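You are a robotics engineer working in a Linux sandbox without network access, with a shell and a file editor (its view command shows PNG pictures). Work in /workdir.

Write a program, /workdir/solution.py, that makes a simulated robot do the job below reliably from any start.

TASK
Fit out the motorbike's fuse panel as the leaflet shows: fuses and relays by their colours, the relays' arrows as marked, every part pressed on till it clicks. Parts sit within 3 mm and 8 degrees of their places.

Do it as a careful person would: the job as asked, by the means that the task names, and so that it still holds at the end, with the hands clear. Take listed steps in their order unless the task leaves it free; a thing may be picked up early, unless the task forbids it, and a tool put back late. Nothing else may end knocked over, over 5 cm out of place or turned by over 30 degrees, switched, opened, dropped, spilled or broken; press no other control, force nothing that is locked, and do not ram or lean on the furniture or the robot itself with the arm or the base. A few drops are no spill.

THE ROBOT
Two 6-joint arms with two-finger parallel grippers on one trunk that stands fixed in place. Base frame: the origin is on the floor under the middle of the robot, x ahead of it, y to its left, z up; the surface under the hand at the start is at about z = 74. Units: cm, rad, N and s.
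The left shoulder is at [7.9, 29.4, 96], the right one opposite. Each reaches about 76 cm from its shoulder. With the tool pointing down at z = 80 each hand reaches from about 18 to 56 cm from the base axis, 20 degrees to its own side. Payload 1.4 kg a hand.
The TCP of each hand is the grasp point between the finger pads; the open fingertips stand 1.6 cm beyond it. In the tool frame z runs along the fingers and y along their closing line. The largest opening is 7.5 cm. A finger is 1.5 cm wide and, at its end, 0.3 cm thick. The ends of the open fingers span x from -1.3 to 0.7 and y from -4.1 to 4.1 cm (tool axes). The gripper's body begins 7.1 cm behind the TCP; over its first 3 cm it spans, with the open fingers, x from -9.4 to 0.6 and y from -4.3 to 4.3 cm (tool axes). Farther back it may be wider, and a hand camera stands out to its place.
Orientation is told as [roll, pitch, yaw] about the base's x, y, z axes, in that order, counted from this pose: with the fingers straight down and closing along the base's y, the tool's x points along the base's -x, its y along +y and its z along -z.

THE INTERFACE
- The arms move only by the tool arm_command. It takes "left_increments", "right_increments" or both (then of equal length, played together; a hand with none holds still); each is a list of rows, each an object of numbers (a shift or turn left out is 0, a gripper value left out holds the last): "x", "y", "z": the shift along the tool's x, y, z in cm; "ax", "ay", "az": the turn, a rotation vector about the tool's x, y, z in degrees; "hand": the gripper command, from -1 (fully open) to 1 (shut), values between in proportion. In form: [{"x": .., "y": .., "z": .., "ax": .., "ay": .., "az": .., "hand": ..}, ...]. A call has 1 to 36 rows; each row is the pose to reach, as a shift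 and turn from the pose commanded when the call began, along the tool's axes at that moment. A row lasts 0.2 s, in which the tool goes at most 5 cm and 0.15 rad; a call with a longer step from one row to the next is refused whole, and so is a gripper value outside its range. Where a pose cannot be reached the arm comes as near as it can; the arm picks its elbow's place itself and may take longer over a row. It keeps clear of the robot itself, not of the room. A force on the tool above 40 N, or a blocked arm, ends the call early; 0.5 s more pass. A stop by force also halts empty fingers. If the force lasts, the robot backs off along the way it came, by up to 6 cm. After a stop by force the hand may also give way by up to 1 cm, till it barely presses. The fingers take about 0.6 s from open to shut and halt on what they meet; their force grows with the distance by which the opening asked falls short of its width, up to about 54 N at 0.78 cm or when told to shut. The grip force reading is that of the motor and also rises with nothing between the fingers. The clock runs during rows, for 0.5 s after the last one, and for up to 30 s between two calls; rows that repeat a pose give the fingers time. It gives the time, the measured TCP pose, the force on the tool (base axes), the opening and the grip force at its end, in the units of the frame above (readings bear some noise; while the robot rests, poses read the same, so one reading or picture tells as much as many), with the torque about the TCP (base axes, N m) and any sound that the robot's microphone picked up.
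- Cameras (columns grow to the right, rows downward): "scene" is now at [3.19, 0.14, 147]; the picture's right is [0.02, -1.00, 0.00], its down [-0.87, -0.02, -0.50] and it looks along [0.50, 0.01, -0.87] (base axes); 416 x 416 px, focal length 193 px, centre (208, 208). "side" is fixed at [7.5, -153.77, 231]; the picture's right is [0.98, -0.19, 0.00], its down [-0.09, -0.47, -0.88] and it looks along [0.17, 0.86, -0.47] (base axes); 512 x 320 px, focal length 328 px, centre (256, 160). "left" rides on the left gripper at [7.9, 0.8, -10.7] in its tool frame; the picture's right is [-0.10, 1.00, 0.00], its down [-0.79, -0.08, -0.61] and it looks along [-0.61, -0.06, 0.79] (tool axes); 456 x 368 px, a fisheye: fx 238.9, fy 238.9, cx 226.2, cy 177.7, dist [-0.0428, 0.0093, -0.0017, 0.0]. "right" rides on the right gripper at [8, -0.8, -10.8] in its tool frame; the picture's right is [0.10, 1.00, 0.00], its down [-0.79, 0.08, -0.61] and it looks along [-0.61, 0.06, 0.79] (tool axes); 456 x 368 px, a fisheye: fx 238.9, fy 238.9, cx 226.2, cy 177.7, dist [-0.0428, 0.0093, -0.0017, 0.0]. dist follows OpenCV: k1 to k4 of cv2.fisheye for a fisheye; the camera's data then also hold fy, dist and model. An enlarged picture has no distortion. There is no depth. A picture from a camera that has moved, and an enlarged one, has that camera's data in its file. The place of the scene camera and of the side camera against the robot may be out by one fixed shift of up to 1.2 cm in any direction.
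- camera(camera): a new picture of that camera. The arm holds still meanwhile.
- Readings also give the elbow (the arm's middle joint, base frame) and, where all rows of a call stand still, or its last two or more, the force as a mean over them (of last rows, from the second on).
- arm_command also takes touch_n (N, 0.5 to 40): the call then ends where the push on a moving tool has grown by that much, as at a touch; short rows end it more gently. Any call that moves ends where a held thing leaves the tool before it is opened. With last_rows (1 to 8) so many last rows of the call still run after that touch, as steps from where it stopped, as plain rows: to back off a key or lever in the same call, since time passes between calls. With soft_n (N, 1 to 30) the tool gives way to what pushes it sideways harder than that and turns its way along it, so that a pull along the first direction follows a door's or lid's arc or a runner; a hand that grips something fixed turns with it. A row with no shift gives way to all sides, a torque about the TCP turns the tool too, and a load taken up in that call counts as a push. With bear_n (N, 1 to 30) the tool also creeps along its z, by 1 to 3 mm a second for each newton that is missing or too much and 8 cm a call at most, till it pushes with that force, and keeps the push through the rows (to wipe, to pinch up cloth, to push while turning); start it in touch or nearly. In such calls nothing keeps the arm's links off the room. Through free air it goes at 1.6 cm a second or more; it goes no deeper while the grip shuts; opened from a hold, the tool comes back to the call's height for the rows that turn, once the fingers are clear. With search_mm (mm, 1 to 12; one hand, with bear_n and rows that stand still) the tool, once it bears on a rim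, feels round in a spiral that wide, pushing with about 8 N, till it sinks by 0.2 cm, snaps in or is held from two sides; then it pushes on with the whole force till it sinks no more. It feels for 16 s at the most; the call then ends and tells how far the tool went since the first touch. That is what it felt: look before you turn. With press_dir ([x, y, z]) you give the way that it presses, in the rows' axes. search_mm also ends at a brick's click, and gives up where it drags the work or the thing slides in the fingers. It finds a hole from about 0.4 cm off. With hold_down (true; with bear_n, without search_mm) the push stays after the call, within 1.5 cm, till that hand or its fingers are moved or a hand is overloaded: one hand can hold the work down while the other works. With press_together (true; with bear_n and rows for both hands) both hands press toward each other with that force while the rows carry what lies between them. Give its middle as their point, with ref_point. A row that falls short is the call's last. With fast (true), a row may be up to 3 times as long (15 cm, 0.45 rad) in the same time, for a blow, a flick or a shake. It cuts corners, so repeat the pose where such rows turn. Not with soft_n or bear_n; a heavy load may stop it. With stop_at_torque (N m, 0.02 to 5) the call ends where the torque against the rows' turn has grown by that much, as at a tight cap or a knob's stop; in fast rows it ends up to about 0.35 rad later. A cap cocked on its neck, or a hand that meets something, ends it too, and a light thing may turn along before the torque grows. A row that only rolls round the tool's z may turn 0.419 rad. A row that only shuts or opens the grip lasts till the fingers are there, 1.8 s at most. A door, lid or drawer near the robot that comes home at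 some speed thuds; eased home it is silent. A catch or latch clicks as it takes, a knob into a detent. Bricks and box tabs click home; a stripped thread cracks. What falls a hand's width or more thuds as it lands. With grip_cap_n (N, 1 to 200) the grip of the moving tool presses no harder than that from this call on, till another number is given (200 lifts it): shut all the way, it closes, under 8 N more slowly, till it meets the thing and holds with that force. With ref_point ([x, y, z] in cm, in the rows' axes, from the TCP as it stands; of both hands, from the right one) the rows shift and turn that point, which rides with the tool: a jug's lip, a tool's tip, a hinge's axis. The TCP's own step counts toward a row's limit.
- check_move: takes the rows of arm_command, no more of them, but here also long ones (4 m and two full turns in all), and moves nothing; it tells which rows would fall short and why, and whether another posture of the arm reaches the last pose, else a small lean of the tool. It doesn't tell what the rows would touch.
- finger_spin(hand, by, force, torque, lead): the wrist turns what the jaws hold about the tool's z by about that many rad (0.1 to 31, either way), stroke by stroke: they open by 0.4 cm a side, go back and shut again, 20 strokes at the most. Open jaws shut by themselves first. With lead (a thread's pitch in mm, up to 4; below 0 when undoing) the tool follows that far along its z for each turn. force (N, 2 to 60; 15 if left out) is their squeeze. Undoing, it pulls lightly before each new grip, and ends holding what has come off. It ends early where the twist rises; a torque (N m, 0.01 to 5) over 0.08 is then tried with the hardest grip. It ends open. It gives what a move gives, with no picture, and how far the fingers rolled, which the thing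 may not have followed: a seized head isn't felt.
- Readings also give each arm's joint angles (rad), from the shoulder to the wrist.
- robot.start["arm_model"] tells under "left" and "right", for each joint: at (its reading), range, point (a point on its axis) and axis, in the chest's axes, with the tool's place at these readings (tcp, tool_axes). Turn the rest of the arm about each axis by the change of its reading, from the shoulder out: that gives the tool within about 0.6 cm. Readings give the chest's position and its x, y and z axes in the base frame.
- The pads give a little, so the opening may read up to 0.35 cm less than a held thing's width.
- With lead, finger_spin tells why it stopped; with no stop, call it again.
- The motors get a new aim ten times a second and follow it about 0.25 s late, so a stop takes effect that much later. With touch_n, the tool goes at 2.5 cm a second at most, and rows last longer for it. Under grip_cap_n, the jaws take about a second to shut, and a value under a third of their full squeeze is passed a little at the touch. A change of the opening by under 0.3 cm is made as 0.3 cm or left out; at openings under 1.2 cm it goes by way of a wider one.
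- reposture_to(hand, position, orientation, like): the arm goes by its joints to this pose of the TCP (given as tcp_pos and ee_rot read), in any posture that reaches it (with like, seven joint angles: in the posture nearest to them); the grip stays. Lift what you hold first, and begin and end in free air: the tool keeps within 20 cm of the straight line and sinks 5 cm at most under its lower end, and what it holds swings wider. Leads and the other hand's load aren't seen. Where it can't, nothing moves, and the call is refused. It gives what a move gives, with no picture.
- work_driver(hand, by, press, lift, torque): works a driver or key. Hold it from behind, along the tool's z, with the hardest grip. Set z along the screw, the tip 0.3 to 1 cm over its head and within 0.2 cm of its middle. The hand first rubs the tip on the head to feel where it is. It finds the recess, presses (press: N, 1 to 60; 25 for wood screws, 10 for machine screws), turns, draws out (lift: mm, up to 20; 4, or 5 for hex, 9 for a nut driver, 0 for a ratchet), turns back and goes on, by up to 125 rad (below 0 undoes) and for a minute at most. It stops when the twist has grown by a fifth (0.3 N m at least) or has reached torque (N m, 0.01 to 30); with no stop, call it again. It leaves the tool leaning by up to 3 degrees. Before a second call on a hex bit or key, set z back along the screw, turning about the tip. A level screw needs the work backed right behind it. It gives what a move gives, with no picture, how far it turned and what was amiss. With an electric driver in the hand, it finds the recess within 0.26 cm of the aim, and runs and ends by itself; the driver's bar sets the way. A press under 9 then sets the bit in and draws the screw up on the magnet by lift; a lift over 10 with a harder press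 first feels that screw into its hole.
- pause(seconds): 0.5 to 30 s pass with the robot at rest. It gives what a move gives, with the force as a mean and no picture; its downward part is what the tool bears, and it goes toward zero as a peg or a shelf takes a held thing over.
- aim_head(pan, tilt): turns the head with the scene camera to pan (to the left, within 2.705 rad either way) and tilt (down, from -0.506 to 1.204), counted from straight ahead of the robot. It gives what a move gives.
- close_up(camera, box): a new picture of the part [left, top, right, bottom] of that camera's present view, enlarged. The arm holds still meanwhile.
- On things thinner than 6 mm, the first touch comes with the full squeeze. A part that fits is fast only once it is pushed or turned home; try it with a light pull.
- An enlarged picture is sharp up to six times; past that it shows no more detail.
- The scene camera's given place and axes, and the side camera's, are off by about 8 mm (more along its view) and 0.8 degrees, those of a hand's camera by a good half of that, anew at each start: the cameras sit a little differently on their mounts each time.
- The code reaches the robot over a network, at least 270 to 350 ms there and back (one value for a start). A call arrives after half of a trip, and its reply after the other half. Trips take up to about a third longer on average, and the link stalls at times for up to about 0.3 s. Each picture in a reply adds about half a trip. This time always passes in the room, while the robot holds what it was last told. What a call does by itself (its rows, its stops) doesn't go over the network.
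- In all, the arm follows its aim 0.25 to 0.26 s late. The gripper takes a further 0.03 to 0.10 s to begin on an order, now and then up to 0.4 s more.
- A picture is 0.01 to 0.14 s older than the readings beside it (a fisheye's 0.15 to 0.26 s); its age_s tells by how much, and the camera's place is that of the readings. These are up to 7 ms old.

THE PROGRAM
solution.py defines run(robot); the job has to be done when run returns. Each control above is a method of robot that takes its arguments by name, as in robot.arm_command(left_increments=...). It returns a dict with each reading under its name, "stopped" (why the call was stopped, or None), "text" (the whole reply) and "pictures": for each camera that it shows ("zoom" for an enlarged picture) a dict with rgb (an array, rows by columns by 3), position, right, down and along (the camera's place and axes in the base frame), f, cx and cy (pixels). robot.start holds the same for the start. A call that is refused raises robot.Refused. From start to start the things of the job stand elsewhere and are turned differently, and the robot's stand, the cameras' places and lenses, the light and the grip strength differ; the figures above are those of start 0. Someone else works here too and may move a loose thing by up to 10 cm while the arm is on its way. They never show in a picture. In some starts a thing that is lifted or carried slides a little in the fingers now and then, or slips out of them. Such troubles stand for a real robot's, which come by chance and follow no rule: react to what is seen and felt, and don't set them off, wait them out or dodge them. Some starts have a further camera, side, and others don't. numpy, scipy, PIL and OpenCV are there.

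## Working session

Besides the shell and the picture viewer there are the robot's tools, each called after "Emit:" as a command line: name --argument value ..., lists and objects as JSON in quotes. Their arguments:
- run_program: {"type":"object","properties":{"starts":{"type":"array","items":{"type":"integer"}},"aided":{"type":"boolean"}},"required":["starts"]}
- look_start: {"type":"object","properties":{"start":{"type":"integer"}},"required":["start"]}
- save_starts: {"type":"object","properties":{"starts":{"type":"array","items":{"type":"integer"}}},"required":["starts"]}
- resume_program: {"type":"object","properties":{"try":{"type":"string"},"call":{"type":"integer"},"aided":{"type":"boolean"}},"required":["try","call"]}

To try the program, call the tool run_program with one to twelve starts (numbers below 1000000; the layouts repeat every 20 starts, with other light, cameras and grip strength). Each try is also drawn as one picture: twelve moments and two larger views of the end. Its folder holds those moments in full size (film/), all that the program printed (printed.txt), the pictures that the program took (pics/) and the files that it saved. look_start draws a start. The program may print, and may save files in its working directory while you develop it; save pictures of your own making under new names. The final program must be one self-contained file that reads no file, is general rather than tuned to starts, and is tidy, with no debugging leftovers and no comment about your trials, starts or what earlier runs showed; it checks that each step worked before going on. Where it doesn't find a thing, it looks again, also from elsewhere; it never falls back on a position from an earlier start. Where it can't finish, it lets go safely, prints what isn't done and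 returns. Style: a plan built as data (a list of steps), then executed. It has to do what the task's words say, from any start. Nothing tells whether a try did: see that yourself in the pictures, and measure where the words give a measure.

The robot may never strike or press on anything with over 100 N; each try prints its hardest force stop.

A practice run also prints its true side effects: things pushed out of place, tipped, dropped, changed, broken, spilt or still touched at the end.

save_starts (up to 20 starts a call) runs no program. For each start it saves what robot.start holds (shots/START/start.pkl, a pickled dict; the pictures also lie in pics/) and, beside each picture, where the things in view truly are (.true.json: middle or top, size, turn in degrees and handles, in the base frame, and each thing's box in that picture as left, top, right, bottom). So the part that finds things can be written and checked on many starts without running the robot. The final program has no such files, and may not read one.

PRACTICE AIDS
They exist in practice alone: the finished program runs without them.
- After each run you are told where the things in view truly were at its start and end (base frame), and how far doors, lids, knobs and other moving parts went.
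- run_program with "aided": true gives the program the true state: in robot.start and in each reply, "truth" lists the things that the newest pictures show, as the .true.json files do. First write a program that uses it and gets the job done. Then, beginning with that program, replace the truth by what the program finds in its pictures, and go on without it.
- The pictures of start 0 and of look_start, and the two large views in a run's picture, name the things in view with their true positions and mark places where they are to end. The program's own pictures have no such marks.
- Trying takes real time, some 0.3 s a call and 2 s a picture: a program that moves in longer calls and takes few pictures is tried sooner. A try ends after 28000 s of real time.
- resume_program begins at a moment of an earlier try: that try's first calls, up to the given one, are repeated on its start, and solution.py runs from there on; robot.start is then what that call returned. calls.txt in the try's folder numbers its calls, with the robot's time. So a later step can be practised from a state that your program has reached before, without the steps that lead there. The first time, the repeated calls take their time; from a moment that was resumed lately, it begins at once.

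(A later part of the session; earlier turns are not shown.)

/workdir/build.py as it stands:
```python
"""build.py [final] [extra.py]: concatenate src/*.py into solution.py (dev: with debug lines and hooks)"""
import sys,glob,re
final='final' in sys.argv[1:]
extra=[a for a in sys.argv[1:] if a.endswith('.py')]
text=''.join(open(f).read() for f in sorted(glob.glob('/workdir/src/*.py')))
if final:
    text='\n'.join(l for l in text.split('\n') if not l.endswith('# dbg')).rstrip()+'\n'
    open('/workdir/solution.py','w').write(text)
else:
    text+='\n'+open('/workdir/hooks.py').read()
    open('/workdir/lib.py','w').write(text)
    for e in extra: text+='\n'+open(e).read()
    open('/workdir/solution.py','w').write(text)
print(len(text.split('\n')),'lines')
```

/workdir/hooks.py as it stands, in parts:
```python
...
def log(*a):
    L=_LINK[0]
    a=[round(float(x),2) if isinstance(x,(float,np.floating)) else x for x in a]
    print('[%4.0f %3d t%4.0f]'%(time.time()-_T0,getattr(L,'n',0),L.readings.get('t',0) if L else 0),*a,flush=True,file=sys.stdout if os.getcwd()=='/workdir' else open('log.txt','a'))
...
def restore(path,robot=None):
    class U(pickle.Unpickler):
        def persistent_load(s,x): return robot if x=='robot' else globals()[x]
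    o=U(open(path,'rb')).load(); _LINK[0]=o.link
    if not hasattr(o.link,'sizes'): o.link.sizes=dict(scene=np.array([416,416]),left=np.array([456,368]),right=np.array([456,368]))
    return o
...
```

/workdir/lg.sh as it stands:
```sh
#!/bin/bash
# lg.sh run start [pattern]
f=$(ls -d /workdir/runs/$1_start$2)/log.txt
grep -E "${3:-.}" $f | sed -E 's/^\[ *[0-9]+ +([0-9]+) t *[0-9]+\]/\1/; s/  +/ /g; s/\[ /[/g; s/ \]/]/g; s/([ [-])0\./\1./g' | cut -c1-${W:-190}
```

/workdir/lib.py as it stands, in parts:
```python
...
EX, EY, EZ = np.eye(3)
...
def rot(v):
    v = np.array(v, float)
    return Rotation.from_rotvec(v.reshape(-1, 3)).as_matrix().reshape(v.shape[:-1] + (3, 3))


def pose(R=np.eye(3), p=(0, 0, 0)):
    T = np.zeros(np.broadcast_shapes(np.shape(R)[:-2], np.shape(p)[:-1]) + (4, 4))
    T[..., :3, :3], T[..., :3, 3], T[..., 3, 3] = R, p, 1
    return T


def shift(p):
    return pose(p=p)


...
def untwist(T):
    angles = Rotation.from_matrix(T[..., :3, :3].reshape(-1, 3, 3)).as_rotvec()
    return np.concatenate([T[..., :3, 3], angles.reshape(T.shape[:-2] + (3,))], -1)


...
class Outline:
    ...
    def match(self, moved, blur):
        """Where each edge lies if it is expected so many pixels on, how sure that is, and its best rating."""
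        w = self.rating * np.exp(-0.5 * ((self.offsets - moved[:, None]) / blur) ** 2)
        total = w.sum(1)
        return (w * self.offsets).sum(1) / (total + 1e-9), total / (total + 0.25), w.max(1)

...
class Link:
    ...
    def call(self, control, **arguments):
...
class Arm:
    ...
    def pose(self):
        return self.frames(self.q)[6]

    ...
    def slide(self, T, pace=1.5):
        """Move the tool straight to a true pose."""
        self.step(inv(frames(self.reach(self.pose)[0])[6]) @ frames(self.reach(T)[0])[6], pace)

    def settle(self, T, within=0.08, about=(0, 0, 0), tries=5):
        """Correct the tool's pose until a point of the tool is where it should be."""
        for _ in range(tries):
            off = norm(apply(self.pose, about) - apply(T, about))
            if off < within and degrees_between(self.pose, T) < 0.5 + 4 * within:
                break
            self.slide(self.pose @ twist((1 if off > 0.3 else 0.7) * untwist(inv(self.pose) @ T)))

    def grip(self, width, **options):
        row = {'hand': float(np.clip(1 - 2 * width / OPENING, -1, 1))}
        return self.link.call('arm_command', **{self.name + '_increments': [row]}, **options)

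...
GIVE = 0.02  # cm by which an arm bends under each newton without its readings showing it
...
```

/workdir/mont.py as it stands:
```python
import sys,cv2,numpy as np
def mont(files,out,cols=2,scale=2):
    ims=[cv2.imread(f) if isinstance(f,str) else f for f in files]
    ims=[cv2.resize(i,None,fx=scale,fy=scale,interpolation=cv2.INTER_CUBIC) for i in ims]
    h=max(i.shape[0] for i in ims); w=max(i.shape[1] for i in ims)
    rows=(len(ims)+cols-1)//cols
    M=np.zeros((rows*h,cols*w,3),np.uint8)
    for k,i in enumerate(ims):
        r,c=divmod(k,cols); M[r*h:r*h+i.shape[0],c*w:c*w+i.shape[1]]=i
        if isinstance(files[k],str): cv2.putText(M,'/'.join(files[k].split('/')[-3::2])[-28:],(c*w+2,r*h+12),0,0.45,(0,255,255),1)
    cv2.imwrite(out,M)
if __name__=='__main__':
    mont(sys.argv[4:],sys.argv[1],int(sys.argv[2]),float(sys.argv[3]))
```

View /tmp/m.png

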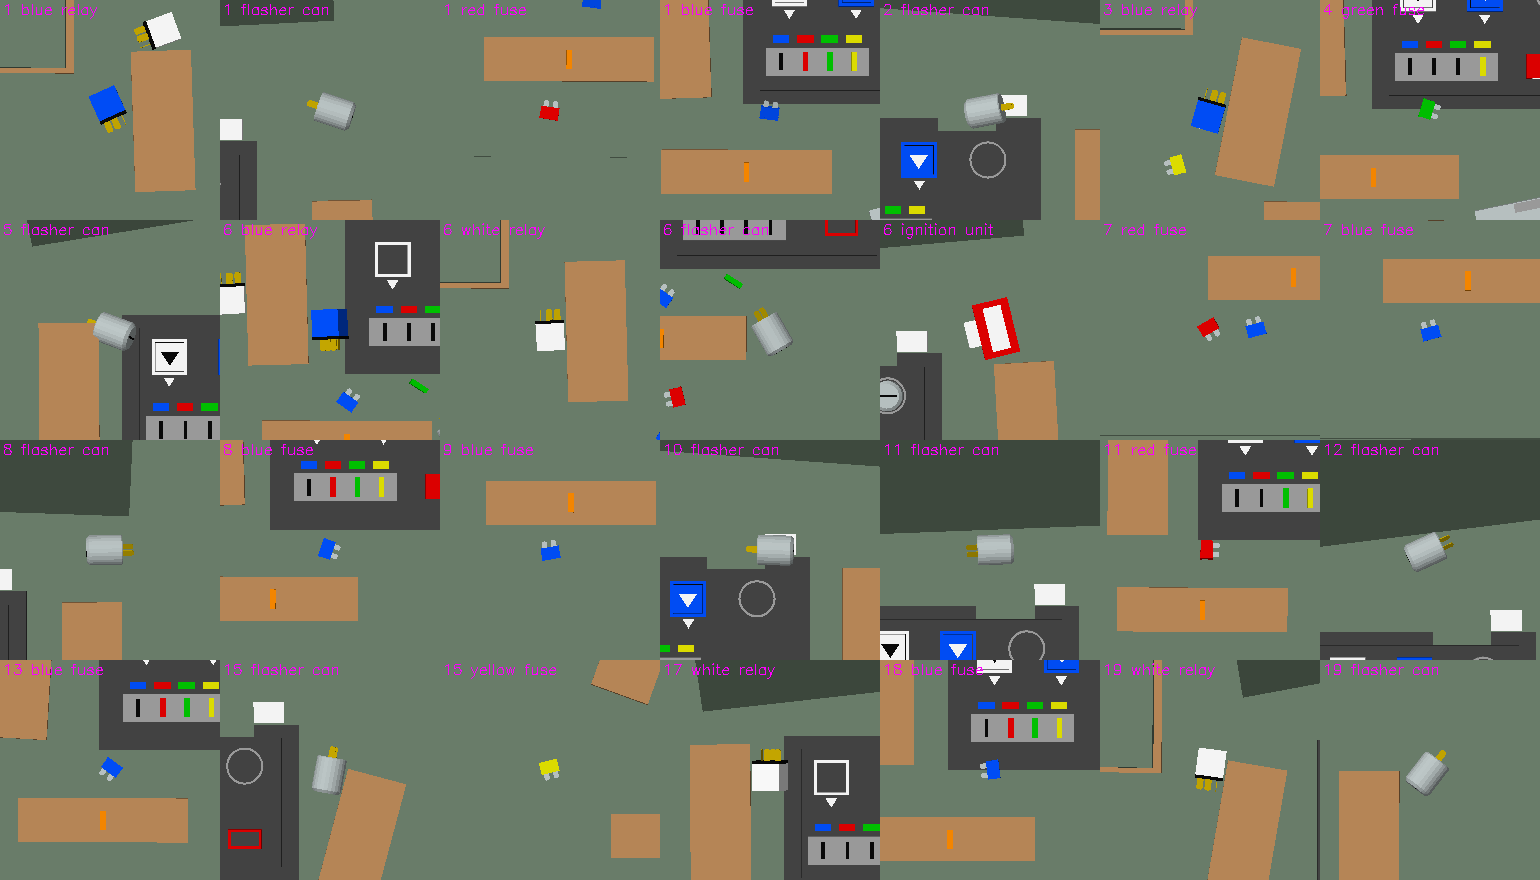

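```bash
cd /workdir && for s in 20 21 22 23 24 25 26 27; do W=200 ./lg.sh 024 $s "TEXT" | grep -v -E "stops so far|heard: snap$" | sed "s/^/$s /; s/TEXT arm_command//; s/out of reach, approached as far as the arm can/OOR/"; done | head -40; echo; ./lg.sh 024 22 | awk '$1>=895 && $1<=945' | cut -c1-140 | grep -v -E "identify|leaning|stand|fixture"
```

```text
20 4 TEXT camera taken
20 259  heard: pop
21 4 TEXT camera taken
22 4 TEXT camera taken
22 144  right hand OOR: row 7 (row 7: joint 4 at its end (1 is at the shoulder); short by .7 cm and .0 rad)
22 297  right hand OOR: row 8 (row 8: joint 4, 5 at its end (1 is at the shoulder); short by .9 cm and .017 rad)
22 410  right hand OOR: row 9 (row 9: joint 4 at its end (1 is at the shoulder); short by 1.4 cm and .017 rad)
22 759  left hand OOR: row 8 (row 8: joint 5 at its end (1 is at the shoulder); short by .9 cm and .0 rad)
23 4 TEXT camera taken
24 4 TEXT camera taken
24 412  left hand OOR: row 8 (row 8: joint 4 at its end (1 is at the shoulder); short by .9 cm and .0 rad)
24 914  right hand OOR: row 8 (row 8: joint 6 at its end (1 is at the shoulder); short by .6 cm and .0 rad)
25 4 TEXT camera taken
26 4 TEXT camera taken
26 244  left hand OOR: row 8 (row 8: joint 4 at its end (1 is at the shoulder); short by .9 cm and .017 rad)
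26 486  left hand OOR: row 6 (row 6: joint 4, 5 at its end (1 is at the shoulder); short by .9 cm and .017 rad)
26 526  right hand OOR: row 3 (row 3: joint 4 at its end (1 is at the shoulder); short by 1.3 cm and .017 rad)
26 884  right hand OOR: row 1 (row 1: the arm would meet the other arm; short by .7 cm and .0 rad)
26 888  heard: pop
27 4 TEXT camera taken
27 393  left hand OOR: row 4 (row 4: joint 4 at its end (1 is at the shoulder); short by .5 cm and .0 rad)
27 439  left hand OOR: row 4 (row 4: joint 4 at its end (1 is at the shoulder); short by .7 cm and .0 rad)
27 484  left hand OOR: row 5 (row 5: joint 4 at its end (1 is at the shoulder); short by 1.0 cm and .0 rad)
27 527  left hand OOR: row 4 (row 4: joint 4 at its end (1 is at the shoulder); short by .6 cm and .0 rad)
27 572  left hand OOR: row 4 (row 4: joint 4 at its end (1 is at the shoulder); short by .4 cm and .0 rad)
27 617  left hand OOR: row 4 (row 4: joint 4 at its end (1 is at the shoulder); short by .4 cm and .0 rad)
27 706  left hand OOR: row 6 (row 6: joint 4 at its end (1 is at the shoulder); short by 1.0 cm and .017 rad)
27 757  left hand OOR: row 4 (row 4: joint 4 at its end (1 is at the shoulder); short by .9 cm and .0 rad)
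27 844  left hand OOR: row 4 (row 4: joint 4 at its end (1 is at the shoulder); short by .9 cm and .0 rad)
27 894  left hand OOR: row 4 (row 4: joint 4 at its end (1 is at the shoulder); short by .5 cm and .0 rad)
27 941  left hand OOR: row 4 (row 4: joint 4 at its end (1 is at the shoulder); short by .6 cm and .0 rad)
27 990  left hand OOR: row 4 (row 4: joint 4 at its end (1 is at the shoulder); short by .6 cm and .0 rad)
27 1438  left hand OOR: row 8 (row 8: joint 5 at its end (1 is at the shoulder); short by .8 cm and .0 rad)

897 socket right .8 1267 [.04 .06 .15] [.26 .18 .02]
898 socket left .63 2217 [.1 -. -.01] [.11 -.55 .54]
898 gauge .73 195 [-.02 .3 .63] [.01 -.08 -.04 -.03 .06 .05]
898 gauge .22 74 [-. .06 .74] [-.02 .24 .11 -.1 -.08 .06]
903 checkpoint hover red fuse
903 press [-.01 .02 .15] [-.13 .05 .72] .72 [2.39 1.91 -.24] 1.76
904 press [-.06 -.08 -.03] [-.05 -. .68] .68 [-.8 -.2 .01] 1.76
905 press [.06 -.16 .02] [. .06 .42] .44 [-3.78 -2.91 .76] 1.76
906 press [.06 -.16 -.04] [.16 .08 .24] .25 [-4.78 -4.22 .28] 1.76
907 press [.45 .07 .14] [.06 .16 .19] .29 [3.91 2.98 4.64] 1.76
908 press [.57 -.05 .27] [-.02 .18 .16] .24 [-2.26 -2.97 3.75] 1.76
909 press [.57 -.06 .16] [.01 .12 .12] .26 [.05 -.71 7.01] 1.76
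910 press [.51 -.02 .02] [-.03 .17 .] .19 [-3.22 -4.7 9.58] 1.76
911 press [1.1 -.11 -.03] [-.03 .2 -.09] .18 [.89 -1.43 13.61] 1.76
912 press [1.18 .23 .13] [-.03 .38 -.26] .05 [-4.16 -7.33 15.92] 1.76
913 press [1.57 -.24 .12] [-.07 .41 -.34] .02 [.52 -2.08 18.22] 1.76
914 press [1.57 -.25 .12] [-.05 .61 -.56] -.21 [-1.18 -1.79 17.63] 1.76
915 press [1.67 -.13 .41] [-.01 .89 -.84] -.47 [.62 -1.68 18.12] 1.76
916 press [1.55 -.05 .36] [-.01 .84 -.94] -.49 [-3.74 -3.65 22.47] 1.76
917 press [1.26 -.04 .28] [-.14 .77 -1.14] -.62 [-3.31 -5.5 25.99] 1.76
918 press [1.18 .13 .24] [-.23 .73 -1.35] -.79 [-1.21 -3.57 27.85] 1.76
919 press [.64 .31 .12] [-.36 .63 -1.79] -1.21 [-.8 -5.05 28.97] 1.76
920 press [.65 .26 .09] [-.37 .59 -1.84] -1.24 [-2.79 -4.25 29.97] 1.76
921 press [.77 .17 -.21] [-.38 .6 -1.91] -1.28 [-2.87 -6.13 31.5] 1.76
922 press [.86 -.16 -.14] [-.43 .59 -1.95] -1.27 [-1.36 -5.09 34.07] 1.76
923 press [.98 -.24 -.15] [-.4 .53 -1.93] -1.24 [-1.96 -4.49 34.57] 1.76
924 press [1.11 -.32 -.16] [-.42 .5 -1.98] -1.24 [-1.65 -4.96 36.67] 1.76
926 eased [-2.13 .95 .84 1.54 -.35 .22] [-.41 .18 -1.4] 
930 socket right .84 2515 [-.06 .17 .12] [.22 .07 .06]
930 check red fuse .0 178 [. . . . . .] False
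930 TROUBLE the left arm finds no clear way
933 TROUBLE the left arm finds no clear way
940 leaflet 84.14 [18.6 . . . . -4.1] 3.0
940 spot red fuse .68 [-5.67 6.39 3.99]
```

```bash
cd /workdir && ./lg.sh 024 20 | awk '$1>=785 && $1<=822' | cut -c1-200 | grep -v -E "identify|leaning|stand|fixture"; cat > lastpics.py <<'EOF'
"""lastpics.py RUN pattern tags n : the last n pictures of those tags before each log line matching the pattern"""
import sys,glob,re,os,subprocess
run,pat,tags,n=sys.argv[1:5]; files=[]
for d in sorted(glob.glob('/workdir/runs/%s_start*'%run)):
    k=0; seen=0
    for l in open(d+'/log.txt'):
        m=re.search(r'\] pic (\S+)',l)
        if re.search(pat,l): print(d[-7:],l.strip()[:100])
EOF
ls runs/024_start20/*offer.jpg | tail -8 | tr '\n' ' '; for s in 21 23 24; do ls runs/024_start$s/*offer.jpg | tail -2 | tr '\n' ' '; done
```

```text
785 inspect red fuse .78 701 .98 [-.07 -. .03 .16 -.1 -.13] 1.74
785 chain red fuse 7.96 [('left', [.0, 1.0, .0], [1.0, .0, .0], [-.0, .3, .6]), ('right', [-.7, -.7, .0], [.0, .0, 1.0], [-.3, -.0, .3]), ('left', [.0, .0, -1.0], [1.0, .0, .0], [-.0, -.1, .
787 inspect red fuse .76 699 .98 [-.01 -. .06 .1 -1.62 -.02] 1.74
790 tips .8 868 [-.2 -.11 -.32 -.47 .11 -.18]
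791 offer .59 517 .74 [.04 .11 -.14 -1.33 -.42 -.03]
793 tips .7 697 [.01 -.06 .07 -.03 -.05 .31]
794 offer .58 467 .83 [.02 -.02 -.04 -.99 -.15 -.1]
796 tips .67 618 [.05 -.05 .02 -.25 -.03 .32]
797 offer .52 435 .9 [.01 -.04 -.03 -.72 -.04 -.05]
799 in [.02 -.01 -.11 -.09 -.12 -.49] [1.4 -.3 -1.5]
801 settled [.04 .03 .01 -.09 -.01 -.01] [1. -.3 .3]
802 shut right 1.79 1.9 [-.5 -1. .7]
805 inspect red fuse .73 573 1.0 [.13 -.01 -.05 .52 -12.47 1.62] 1.79
806 chain red fuse 4.56 [('right', [-.8, -.5, .0], [.0, .0, 1.0], [-.4, .2, .3]), ('left', [.0, .0, -1.0], [1.0, .0, .0], [-.0, -.1, .4])]
808 inspect red fuse .73 680 1.0 [-.02 .01 .05 .47 .04 -.08] 1.79
811 tips .75 1135 [-. -.1 -.32 .05 .96 .41]
812 offer .11 259 .27 [-.03 .01 .01 .06 .04 -.01]
812 TROUBLE the left hand does not see the red fuse that it is to take
814 chain red fuse 4.1 [('right', [-.8, -.5, .0], [.0, .0, 1.0], [-.4, .2, .3]), ('left', [.0, .3, -1.0], [1.0, .0, .0], [.0, .0, .3])]
817 inspect red fuse .8 665 1.0 [-.03 .01 .05 .21 -.03 -.02] 1.79
820 tips .72 840 [.04 -.02 -.32 .41 .82 .47]
821 offer .19 241 .57 [-. .15 . .43 .13 .16]
821 TROUBLE the left hand does not see the red fuse that it is to take
822 chain red fuse 3.9 [('right', [-.8, -.5, .0], [.0, .0, 1.0], [-.5, .1, .3]), ('left', [.0, .3, -1.0], [1.0, .0, .0], [.0, .0, .3])]
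runs/024_start20/d217_offer.jpg runs/024_start20/d238_offer.jpg runs/024_start20/d240_offer.jpg runs/024_start20/d242_offer.jpg runs/024_start20/d246_offer.jpg runs/024_start20/d249_offer.jpg runs/024_start20/d252_offer.jpg runs/024_start20/d255_offer.jpg runs/024_start21/d333_offer.jpg runs/024_start21/d336_offer.jpg runs/024_start23/d215_offer.jpg runs/024_start23/d217_offer.jpg runs/024_start24/d320_offer.jpg runs/024_start24/d323_offer.jpg 
```

```bash
cd /workdir/runs; python3 ../mont.py /tmp/m.png 4 0.7 024_start20/d246_offer.jpg 024_start20/d255_offer.jpg 024_start21/d333_offer.jpg 024_start21/d336_offer.jpg 024_start23/d215_offer.jpg 024_start23/d217_offer.jpg 024_start24/d320_offer.jpg 024_start24/d323_offer.jpg
```

```text
(no output)
```

View /tmp/m.png

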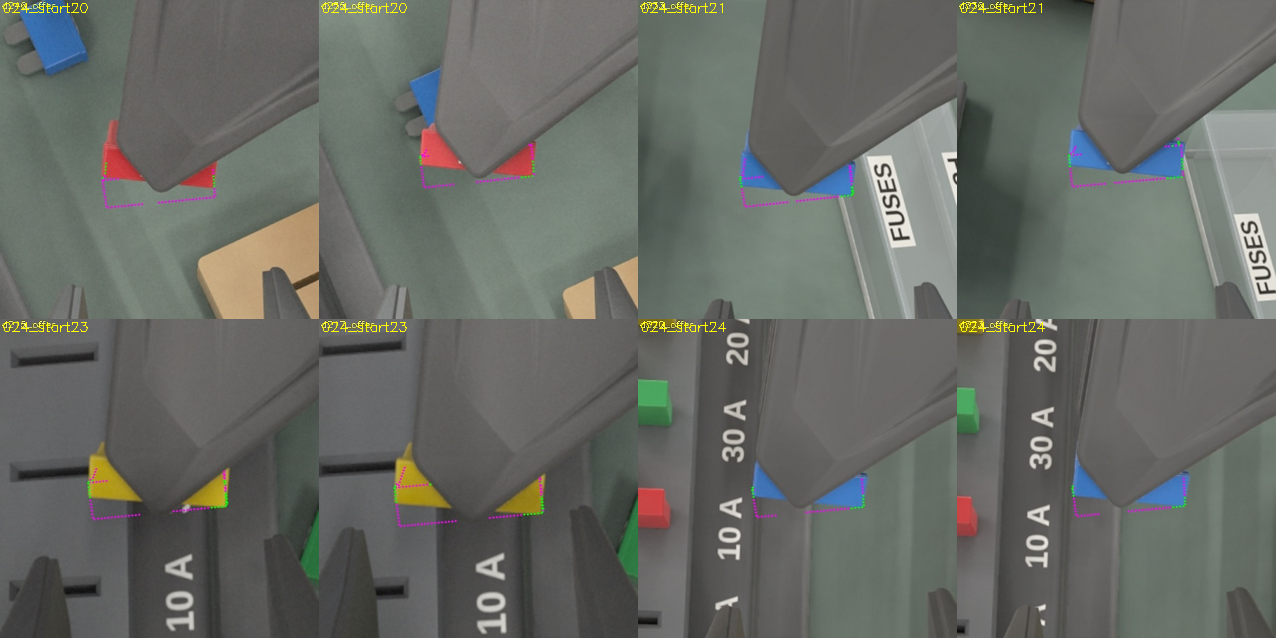

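```bash
cd /workdir/runs; ls 024_start20/d24[2-5]*jpg 024_start21/d33[01]*jpg 024_start23/d21[0-3]*jpg 024_start24/d31[78]*jpg | tr '\n' ' '; python3 ../mont.py /tmp/m.png 4 0.7 024_start20/d242_offer.jpg 024_start20/d243_inspect.jpg  024_start21/d331_inspect.jpg 024_start24/d318_inspect.jpg
```

```text
024_start20/d242_offer.jpg 024_start20/d243_inspect.jpg 024_start20/d244_inspect.jpg 024_start20/d245_tips.jpg 024_start21/d330_offer.jpg 024_start21/d331_inspect.jpg 024_start23/d210_offer.jpg 024_start23/d211_inspect.jpg 024_start23/d212_tips.jpg 024_start23/d213_offer.jpg 024_start24/d317_offer.jpg 024_start24/d318_inspect.jpg 
```

View /tmp/m.png

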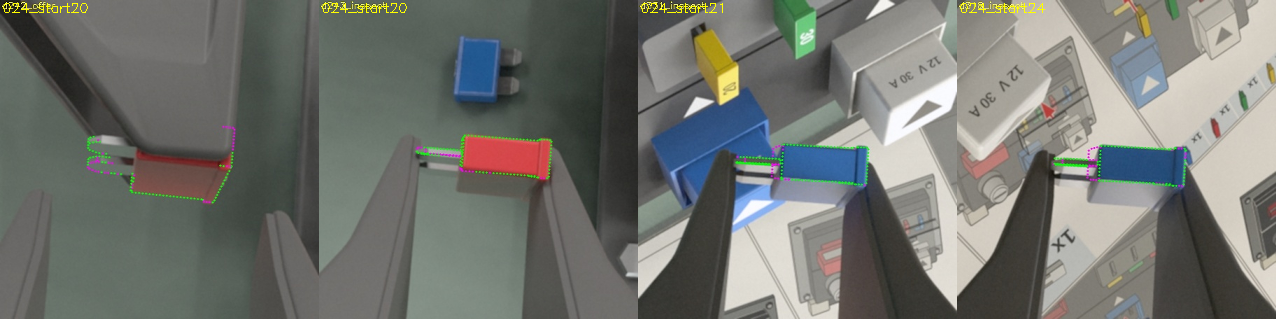

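```bash
cd /workdir && for s in 21 22 24 25 27; do ./lg.sh 024 $s "chain|look|down|settled|shut|missed|awkward| in " | grep -B7 "TROUBLE.*missed" | grep -v -E "^--|TROUBLE" | sed "s/^/$s /" | cut -c1-150 | grep -v -E "look.*zzz"; done | awk '{ if ($3=="look") {l=$0} else { if (l) print l; l=""; print } }' | sed -E "s/\('(l|r)[a-z]+',/(\1/g; s/, /,/g"; echo; ./lg.sh 024 27 "chain|rest|TROUBLE|press|check|awkward|spun" | awk '$1>=320 && $1<=580' | cut -c1-210 | sed -E "s/\('(l|r)[a-z]+',/(\1/g; s/, /,/g"
```

```text
21 951 chain red fuse 9.09 [(l [.0,1.0,.0],[1.0,.0,.0],[-.0,-.1,.2]),(r [.7,.0,-.7],[.0,-1.0,.0],[.9,-.0,1.5])]
21 951 chain red fuse 7.95 [(l [.0,1.0,.0],[-1.0,.0,.0],[-.0,-.1,1.0]),(r [-.7,.0,.7],[.0,-1.0,.0],[-.9,.0,-.3]),('left
21 957 look red fuse .67 1095 .91 [-3.9 5.4 4.72] [-.01 -.03 -.02 .39 -.03 -.2]
21 961 down [.06 -.05 .03 -.05 -.18 -.17] [-.5 1.1 1.6]
21 963 settled [-.04 -.09 .01 -.05 -.07 -.27] [-1.1 .2 .]
21 964 shut left .0 1.87 [.7 .6 .7]
21 1042 down [.15 .13 .03 -.23 .06 .] [.9 1.6 -.2]
21 1044 settled [.02 -.05 .09 .11 -.17 -.19] [4. 6. 1.1]
21 1045 shut right 1.75 1.87 [-2.7 -4.9 .9]
21 1047 chain red fuse 4.6 [(r [.0,1.0,-.2],[1.0,.0,.0],[.0,.2,.4]),(l [-.3,.0,-1.0],[.0,-1.0,.0],[.2,-.0,.8])]
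21 1063 in [.04 .22 -.1 -.47 .5 -.07] [-2.9 -.2 2.6]
21 1065 settled [.08 .18 -.02 -.48 -.14 -.12] [-1.5 -2.2 3.2]
21 1066 shut left .0 .5 [.1 .5 1.7]
22 341 chain flasher can 8.15 [(l [.7,-.4,-.5],[.5,.9,.0],[.1,-.1,1.9]),(r [.0,.0,1.0],[-.9,.5,.0],[.2,.3,3.0]),('left'
22 341 chain flasher can 8.06 [(l [.7,-.4,-.5],[.5,.9,.0],[.1,-.1,1.9]),(r [.4,.6,.7],[.9,-.5,.0],[.1,.2,2.7]),(l
22 347 look flasher can .36 646 1.0 [6.65 -6.17 3.46] [-.12 .07 -.17 .24 -.36 .25]
22 350 down [.02 .1 -.13 -.14 .28 -.09] [-4.3 .9 .8]
22 351 settled [-.01 -.01 -.04 -.12 .34 .01] [-2.7 2.2 .3]
22 352 shut left .0 3.0 [-4. 1.5 .5]
22 826 chain red fuse 8.32 [(l [.0,1.0,.0],[.0,.0,-1.0],[.2,.1,.3]),(r [.0,-1.0,.0],[-1.0,.0,.0],[.0,.1,.2]),(l [
22 826 chain red fuse 7.21 [(l [.0,1.0,.0],[.0,.0,-1.0],[.2,.0,.3]),(r [.0,-1.0,.0],[-1.0,.0,.0],[.0,.1,.2]),(l [
22 831 look red fuse .68 1174 1.0 [-8.22 16.39 .22] [.04 .01 .01 -.32 -.09 .06]
22 835 down [.02 .01 -.03 -.1 .2 .11] [.3 .4 .8]
22 835 settled [.02 .01 -.03 -.1 .2 .11] [.3 .4 .8]
22 836 shut left 1.2 1.9 [-1.7 .5 1.7]
24 566 chain yellow fuse 8.75 [(l [.0,1.0,.0],[1.0,.0,.0],[.0,.2,.6]),(r [.7,.0,-.7],[.0,1.0,.0],[.1,.0,.7])]
24 566 chain yellow fuse 7.21 [(l [.0,1.0,.0],[.0,.0,1.0],[-.2,.0,.3]),(r [.0,-1.0,.0],[-1.0,.0,.0],[.0,.1,.2]),('left'
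24 575 look yellow fuse .8 1045 1.0 [-3.95 27.1 .44] [.03 -.02 -.02 .05 -.01 -.46]
24 579 down [-.02 .04 -.05 -. -.19 -.16] [-1.8 -.8 1.2]
24 581 settled [. -.02 .07 -.06 -.08 .13] [-1.2 -.5 1.3]
24 582 shut left 1.13 1.9 [-1.9 -1.5 1.5]
24 595 chain yellow fuse 8.72 [(l [.0,1.0,.0],[1.0,.0,.0],[.0,.2,.6]),(r [.7,.0,-.7],[.0,1.0,.0],[.1,.0,.7])]
24 595 chain yellow fuse 7.21 [(l [.0,1.0,.0],[.0,.0,1.0],[-.2,.0,.3]),(r [.0,-1.0,.0],[-1.0,.0,.0],[.0,.1,.2]),('left'
24 604 look yellow fuse .8 1044 1.0 [-4.02 26.79 .38] [-.02 .04 -.11 -.43 .18 -.35]
24 607 down [-.03 -.08 -.09 . .05 .33] [-2.6 -1. -.7]
24 608 settled [-.04 -. .01 . .05 .21] [-2.4 .1 .5]
24 609 shut left 1.13 1.9 [-.6 -1. 1.7]
25 576 down [-.05 .04 .07 .04 -.13 -.25] [-1.3 .1 1.8]
25 578 settled [-.09 -.03 .02 .04 .23 .02] [-1.9 -.1 .]
25 579 shut left 1.73 1.87 [-1.1 .1 .6]
25 581 chain yellow fuse 4.95 [(l [.0,1.0,.0],[1.0,.0,.0],[.0,.3,.7]),(r [-.3,.0,-1.0],[.0,-1.0,.0],[.2,-.0,.6])]
25 599 in [.15 -.15 -.19 .26 .4 -.14] [-2.7 -4.4 2.5]
25 601 settled [.06 -.15 -.03 .24 .08 .1] [-3.4 -4. 2.1]
25 602 shut right .0 .5 [-2.1 -2.9 .6]
27 1204 chain green fuse .08 [(l [.0,.0,-1.0],[.0,1.0,.0],[-.0,-.0,.7])]
27 1248 chain red fuse 7.79 [(l [.0,1.0,.0],[.0,.0,1.0],[-.2,.0,.3]),(r [.0,-1.0,.0],[-1.0,.0,.0],[.0,.1,.2]),(l 
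27 1256 look red fuse .77 1248 .99 [-20.21 20.01 .25] [-.01 -.01 .01 -.43 .06 -.4]
27 1259 down [-.08 .06 -.04 -.21 -.27 .07] [.3 .3 2.]
27 1260 settled [.02 -.05 .01 -.21 -.1 .07] [-.7 .1 -.1]
27 1261 shut left 1.22 1.9 [-1.4 .3 4.1]
27 1274 chain red fuse 7.69 [(l [.0,1.0,.0],[.0,.0,1.0],[-.2,.0,.3]),(r [.0,-1.0,.0],[-1.0,.0,.0],[.0,.1,.2]),(l 
27 1281 look red fuse .76 1038 1.0 [-20.61 19.76 .26] [.03 .03 -.03 -.06 -.01 -.45]
27 1284 down [.04 -.07 -.01 .18 .14 .09] [-1. .4 .7]
27 1286 settled [.04 -.06 .03 -.16 -.26 .42] [2.4 -.7 -.8]
27 1287 shut left 1.25 1.9 [-.5 .3 3.6]

320 check white relay .7 556 [.03 -. .01 -.85 1.23 -.03] True
320 checkpoint white relay
331 chain flasher can 4.47 [(r [.0,1.0,.0],[1.0,.0,.0],[.0,1.3,1.8]),(l [.3,.0,-1.0],[.0,1.0,.0],[-.2,.0,1.6])]
350 spun? .76 .55 166.45
350 chain flasher can 4.1 [(r [.0,1.0,.0],[1.0,.0,.0],[.0,1.3,1.8]),(l [.3,.0,-1.0],[.0,1.0,.0],[-.2,.0,1.6])]
352 spun? .8 .6 166.39
372 spun? .85 .85 .04
373 chain flasher can 5.8 [(l [.3,.0,-1.0],[.0,1.0,.0],[-.0,-.0,1.6]),(r [.0,.0,1.0],[1.0,.0,.0],[-.0,-.2,3.0]),(l [.3,.0,-1.0],[.0,1.0,.0],[-.2,.
375 spun? .88 .88 .19
394 spun? .78 .76 179.37
395 chain flasher can 4.1 [(r [.0,.0,1.0],[1.0,.0,.0],[.0,-.2,3.1]),(l [.3,.0,-1.0],[.0,1.0,.0],[-.2,.0,1.6])]
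397 spun? .68 .67 179.56
419 spun? .83 .83 .09
420 chain flasher can 5.8 [(l [.3,.0,-1.0],[.0,1.0,.0],[-.1,-.0,1.5]),(r [.0,.0,1.0],[1.0,.0,.0],[.0,.0,3.0]),(l [.3,.0,-1.0],[.0,1.0,.0],[-.2,.0,
422 spun? .87 .86 .11
440 spun? .78 .78 179.23
441 chain flasher can 4.1 [(r [.0,.0,1.0],[1.0,.0,.0],[.0,-.1,3.2]),(l [.3,.0,-1.0],[.0,1.0,.0],[-.2,.0,1.6])]
443 spun? .71 .7 179.33
462 spun? .84 .84 .09
463 chain flasher can 5.8 [(l [.3,.0,-1.0],[.0,1.0,.0],[-.1,-.0,1.6]),(r [.0,.0,1.0],[1.0,.0,.0],[-.0,-.2,3.0]),(l [.3,.0,-1.0],[.0,1.0,.0],[-.2,.
465 spun? .87 .87 179.82
485 spun? .8 .77 179.22
486 chain flasher can 4.1 [(r [.0,.0,1.0],[1.0,.0,.0],[.0,-.2,3.1]),(l [.3,.0,-1.0],[.0,1.0,.0],[-.2,.0,1.6])]
488 spun? .7 .67 179.2
506 spun? .86 .86 179.75
507 chain flasher can 5.8 [(l [.3,.0,-1.0],[.0,1.0,.0],[-.1,-.0,1.5]),(r [.0,.0,1.0],[1.0,.0,.0],[.0,.0,3.0]),(l [.3,.0,-1.0],[.0,1.0,.0],[-.2,.0,
509 spun? .88 .87 .09
528 spun? .79 .77 179.16
529 chain flasher can 4.1 [(r [.0,.0,1.0],[1.0,.0,.0],[.0,.1,3.2]),(l [.3,.0,-1.0],[.0,1.0,.0],[-.2,.0,1.6])]
531 spun? .72 .72 179.48
551 spun? .84 .84 179.77
552 chain flasher can 5.8 [(l [.3,.0,-1.0],[.0,1.0,.0],[-.1,-.0,1.6]),(r [.0,.0,1.0],[1.0,.0,.0],[.0,.0,3.0]),(l [.3,.0,-1.0],[.0,1.0,.0],[-.2,.0,
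554 spun? .88 .87 179.83
573 spun? .79 .78 179.24
574 chain flasher can 4.1 [(r [.0,.0,1.0],[1.0,.0,.0],[.0,-.1,3.2]),(l [.3,.0,-1.0],[.0,1.0,.0],[-.2,.0,1.6])]
576 spun? .73 .72 179.3
```

```bash
cd /workdir && cat > picsat.py <<'EOF'
"""picsat.py RUN START call tagregex n : names of the last n pictures logged up to that call (pictures and log lines pair up by order)"""
import sys,re,glob
def pics(run,s,call,tag,n):
    d='/workdir/runs/%s_start%s'%(run,s); out=[]
    for t in tag.split('|'):
        fs=sorted(glob.glob(d+'/d*_%s.jpg'%t)); k=sum(1 for l in open(d+'/log.txt') if (m:=re.match(r'\[ *\d+ +(\d+) t *\d+\] %s '%t,l)) and int(m[1])<=int(call))
        out+=fs[:k]
    return sorted(out)[-int(n):]
if __name__=='__main__': print(' '.join(pics(*sys.argv[1:])))
EOF
./lg.sh 024 25 | awk '$1>=581 && $1<=612' | cut -c1-130; ./lg.sh 024 21 | awk '$1>=1047 && $1<=1066' | cut -c1-130; python3 mont.py /tmp/m.png 4 0.7 $(python3 picsat.py 024 25 602 "tips|offer" 4) $(python3 picsat.py 024 21 1066 "tips|offer" 4)
```

```text
581 inspect yellow fuse .82 678 .99 [.05 .01 .02 .18 -.14 .1] 1.73
581 chain yellow fuse 4.95 [('left', [.0, 1.0, .0], [1.0, .0, .0], [.0, .3, .7]), ('right', [-.3, .0, -1.0], [.0, -1.0, .0], [.2, 
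583 inspect yellow fuse .78 676 .99 [.02 -. .02 -.22 -1.25 -.01] 1.73
586 tips .91 783 [.22 -.1 -.18 .34 .78 -.44]
587 offer .39 498 .74 [.14 .38 -.19 -.35 -.61 .16]
589 tips .72 732 [-.04 -.14 .03 -.2 .22 -.13]
590 offer .62 656 .96 [.03 .14 -.14 -1.57 . .41]
592 tips .68 722 [.01 -.05 -.03 -.39 .08 .17]
593 offer .64 555 .66 [.02 .05 -.02 -.31 -.15 -.71]
599 in [.15 -.15 -.19 .26 .4 -.14] [-2.7 -4.4 2.5]
601 settled [.06 -.15 -.03 .24 .08 .1] [-3.4 -4. 2.1]
602 shut right .0 .5 [-2.1 -2.9 .6]
602 TROUBLE the right hand missed the yellow fuse
604 chain yellow fuse 4.85 [('left', [.0, 1.0, .0], [1.0, .0, .0], [.0, .4, .6]), ('right', [-.3, .0, -1.0], [.0, -1.0, .0], [.2, 
607 inspect yellow fuse .84 677 .99 [-.01 -. .01 -.05 .1 -.04] 1.73
610 tips .91 784 [.23 -.12 -.09 .5 1.02 -.46]
611 offer .53 405 .86 [.1 .38 -.23 -.88 -.19 -.14]
1047 inspect red fuse .57 769 .74 [.07 .02 .1 .17 .92 .29] 1.75
1047 chain red fuse 4.6 [('right', [.0, 1.0, -.2], [1.0, .0, .0], [.0, .2, .4]), ('left', [-.3, .0, -1.0], [.0, -1.0, .0], [.2, -.
1048 TEXT arm_command stops so far: 1, the hardest at 44 N
1049 inspect red fuse .74 760 .97 [-.02 .01 .02 -.04 .2 -.04] 1.75
1050 TEXT arm_command stops so far: 1, the hardest at 44 N
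1051 TEXT arm_command stops so far: 1, the hardest at 44 N
1052 tips .63 704 [.27 -.13 .25 -2.6 -2.63 -.29]
1053 offer .59 612 .92 [.13 .21 -.25 .11 -.41 1.13]
1054 TEXT arm_command stops so far: 1, the hardest at 44 N
1055 tips .61 682 [.03 .03 -.03 .14 .2 -.73]
1056 offer .58 655 .76 [.06 .04 -.02 1.1 -.24 .81]
1057 TEXT arm_command stops so far: 1, the hardest at 44 N
1058 tips .56 632 [-.01 .04 -.05 .35 .06 -.7]
1059 offer .66 600 .74 [.04 -. -.02 .45 -.03 .34]
1060 TEXT arm_command stops so far: 1, the hardest at 44 N
1061 TEXT arm_command stops so far: 1, the hardest at 44 N
1062 TEXT arm_command stops so far: 1, the hardest at 44 N
1063 TEXT arm_command stops so far: 1, the hardest at 44 N
1063 in [.04 .22 -.1 -.47 .5 -.07] [-2.9 -.2 2.6]
1064 TEXT arm_command stops so far: 1, the hardest at 44 N
1065 TEXT arm_command stops so far: 1, the hardest at 44 N
1065 settled [.08 .18 -.02 -.48 -.14 -.12] [-1.5 -2.2 3.2]
1066 TEXT arm_command stops so far: 1, the hardest at 44 N
1066 shut left .0 .5 [.1 .5 1.7]
1066 TROUBLE the left hand missed the red fuse
1066 FAILED fit the red fuse the left hand missed the red fuse
```

View /tmp/m.png

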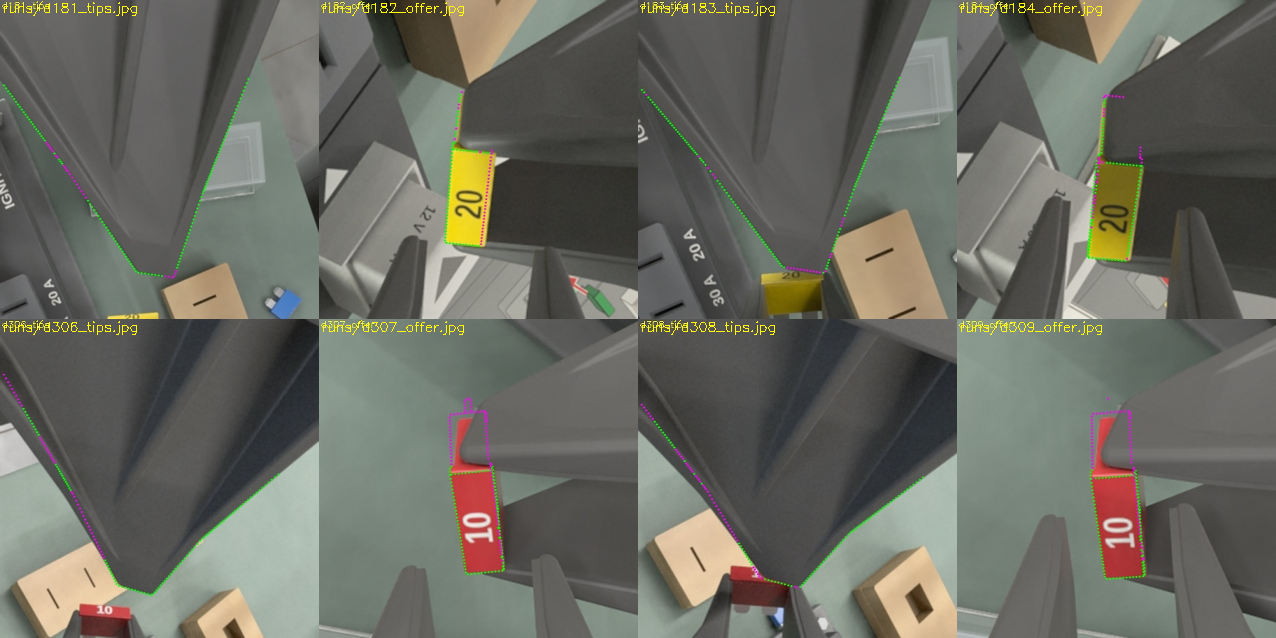

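```bash
cd /workdir && cat > x_spike.py <<'EOF'
def run(robot):
    b=restore('/workdir/runs/024_start23/ck_263_hover_white_relay.pkl',robot); part=b.parts['white relay']; arm=part.hand
    b.link.readings=robot.start
    seat=part.seat; home=shift(-1.41*EZ)@shift((-0.03,-0.02,0))@arm.pose; rng=np.random.default_rng(0)
    for n in range(14):
        off=np.r_[rng.normal(size=2)*0.08,0] if n else np.array([-.06,.02,0]); row=[]
        H=shift(off)@home
        arm.settle(shift(1.0*EZ)@H if n else shift(1.3*EZ)@H,0.06)
        for k in range(10):
            T,force=arm.pose,arm.force; left=T[2,3]-home[2,3]+GIVE*max(force[2],0); row.append('%.2f:%.0f'%(left,force[2]))
            if force[2]>9: break
            aside = 0.6 * (H - T)[:2, 3] if force[2] < 5 else 0.04 * force[:2]
            try: arm.slide(pose(rot(0.5 * untwist(H @ inv(T))[3:]) @ T[:3, :3], T[:3, 3] + (*aside, -0.22)))
            except Trouble as t: row.append(str(t)[60:130]); break
        print(n,off[:2],' '.join(row),(arm.pose-home)[:2,3],b.link.heard)
        if b.link.heard: break
        try: arm.slide(shift(1.6*EZ)@H,0.4)
        except Trouble as t: print(' up',t)
        print('   up',(arm.pose-home)[:3,3],arm.force)
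EOF
python3 build.py x_spike.py
```

```text
2047 lines
```

Emit:
resume_program --try "024_start23" --call 263

```text
start 23: the program ran to its end; ended at 527 s after 14 calls; force stops 0; side effects: w relay white is still touched; picture: runs/025_start23/film.png
truly, at the start (base frame, cm): yellow blade fuse middle [37.3, 39.3, 74.3], turned 106.0 degrees; red blade fuse middle [28.7, 38.5, 74.3], turned -104.0 degrees; blue blade fuse middle [26.5, 27.6, 74.3], turned 59.0 degrees; green blade fuse middle [36.6, 14.2, 74.3], turned 159.0 degrees; white relay middle [56.4, 27.1, 75.4], turned 43.0 degrees; blue relay middle [42.9, 35.9, 75.4], turned 164.0 degrees; flasher can middle [23.6, 5.4, 75.5], turned 75.0 degrees; red ignition unit middle [32.4, 4.7, 75.2], turned -111.0 degrees; clear fuse lid middle [31.3, -7.4, 75.2], turned 55.0 degrees; orange blade fuse middle [31.5, 22.0, 76.3], turned -90.0 degrees; fuse stand middle [31.5, 22.0, 75.0], turned -90.0 degrees; flasher stand middle [46.0, -7.5, 75.2], turned -90.0 degrees; relay stand middle [42.7, 31.0, 75.2], turned -101.0 degrees; float chamber lid middle [53.7, 46.2, 77.2], turned -90.0 degrees; brass float middle [60.2, 41.5, 77.8], turned -90.0 degrees
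truly, at the end (base frame, cm): yellow blade fuse middle [37.3, 39.3, 74.3], turned 106.0 degrees; red blade fuse middle [28.7, 38.5, 74.3], turned -104.0 degrees; blue blade fuse middle [26.5, 27.6, 74.3], turned 59.0 degrees; green blade fuse middle [36.6, 14.2, 74.3], turned 159.0 degrees; white relay middle [49.6, 17.5, 79.1], turned -89.0 degrees; blue relay middle [49.6, 10.9, 78.6], turned -90.0 degrees; flasher can middle [23.6, 5.4, 75.5], turned 75.0 degrees; red ignition unit middle [32.4, 4.7, 75.2], turned -111.0 degrees; clear fuse lid middle [31.3, -7.4, 75.2], turned 55.0 degrees; relay stand middle [42.7, 31.0, 75.2], turned -101.0 degrees; orange blade fuse middle [31.5, 22.0, 76.3], turned -90.0 degrees; fuse stand middle [31.5, 22.0, 75.0], turned -90.0 degrees; fuse panel leaflet middle [73.8, 9.5, 87.3], turned -95.0 degrees; flasher stand middle [46.0, -7.5, 75.2], turned -90.0 degrees; brass float middle [60.2, 41.5, 77.8], turned -90.0 degrees; float chamber lid middle [53.7, 46.2, 77.2], turned -90.0 degrees
0 [-0.06  0.02] 1.42:-0 1.19:-0 1.02:1 1.01:0 0.74:1 0.58:3 0.54:5 0.45:6 0.29:8 0.30:11 [-0.06  0.14] heard: snap
```

```bash
cd /workdir && tail -3 runs/025_start23/calls.txt; cat > x_t.py <<'EOF'
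def run(robot):
    b=restore('/workdir/runs/024_start23/ck_263_hover_white_relay.pkl',robot); part=b.parts['white relay']; arm=part.hand
    z0=arm.pose[2,3]; b.link.readings=robot.start
    for k in range(2):
        r=b.link.call('pause',seconds=1); print(arm.pose[2,3]-z0+1.41,arm.force,b.link.heard)
    arm.grip(3.6)
    for k in range(2):
        r=b.link.call('pause',seconds=1); print(arm.pose[2,3]-z0+1.41,arm.force,b.link.heard)
    arm.slide(shift(5*EZ)@arm.pose); r=b.link.call('camera',camera='left'); print([t for t in r['truth'] if 'relay' in t.get('name','')] if 'truth' in r else r.keys())
EOF
python3 build.py x_t.py
```

```text
275 524.4 s arm_command
276 525.6 s arm_command
277 526.9 s arm_command
2037 lines
```

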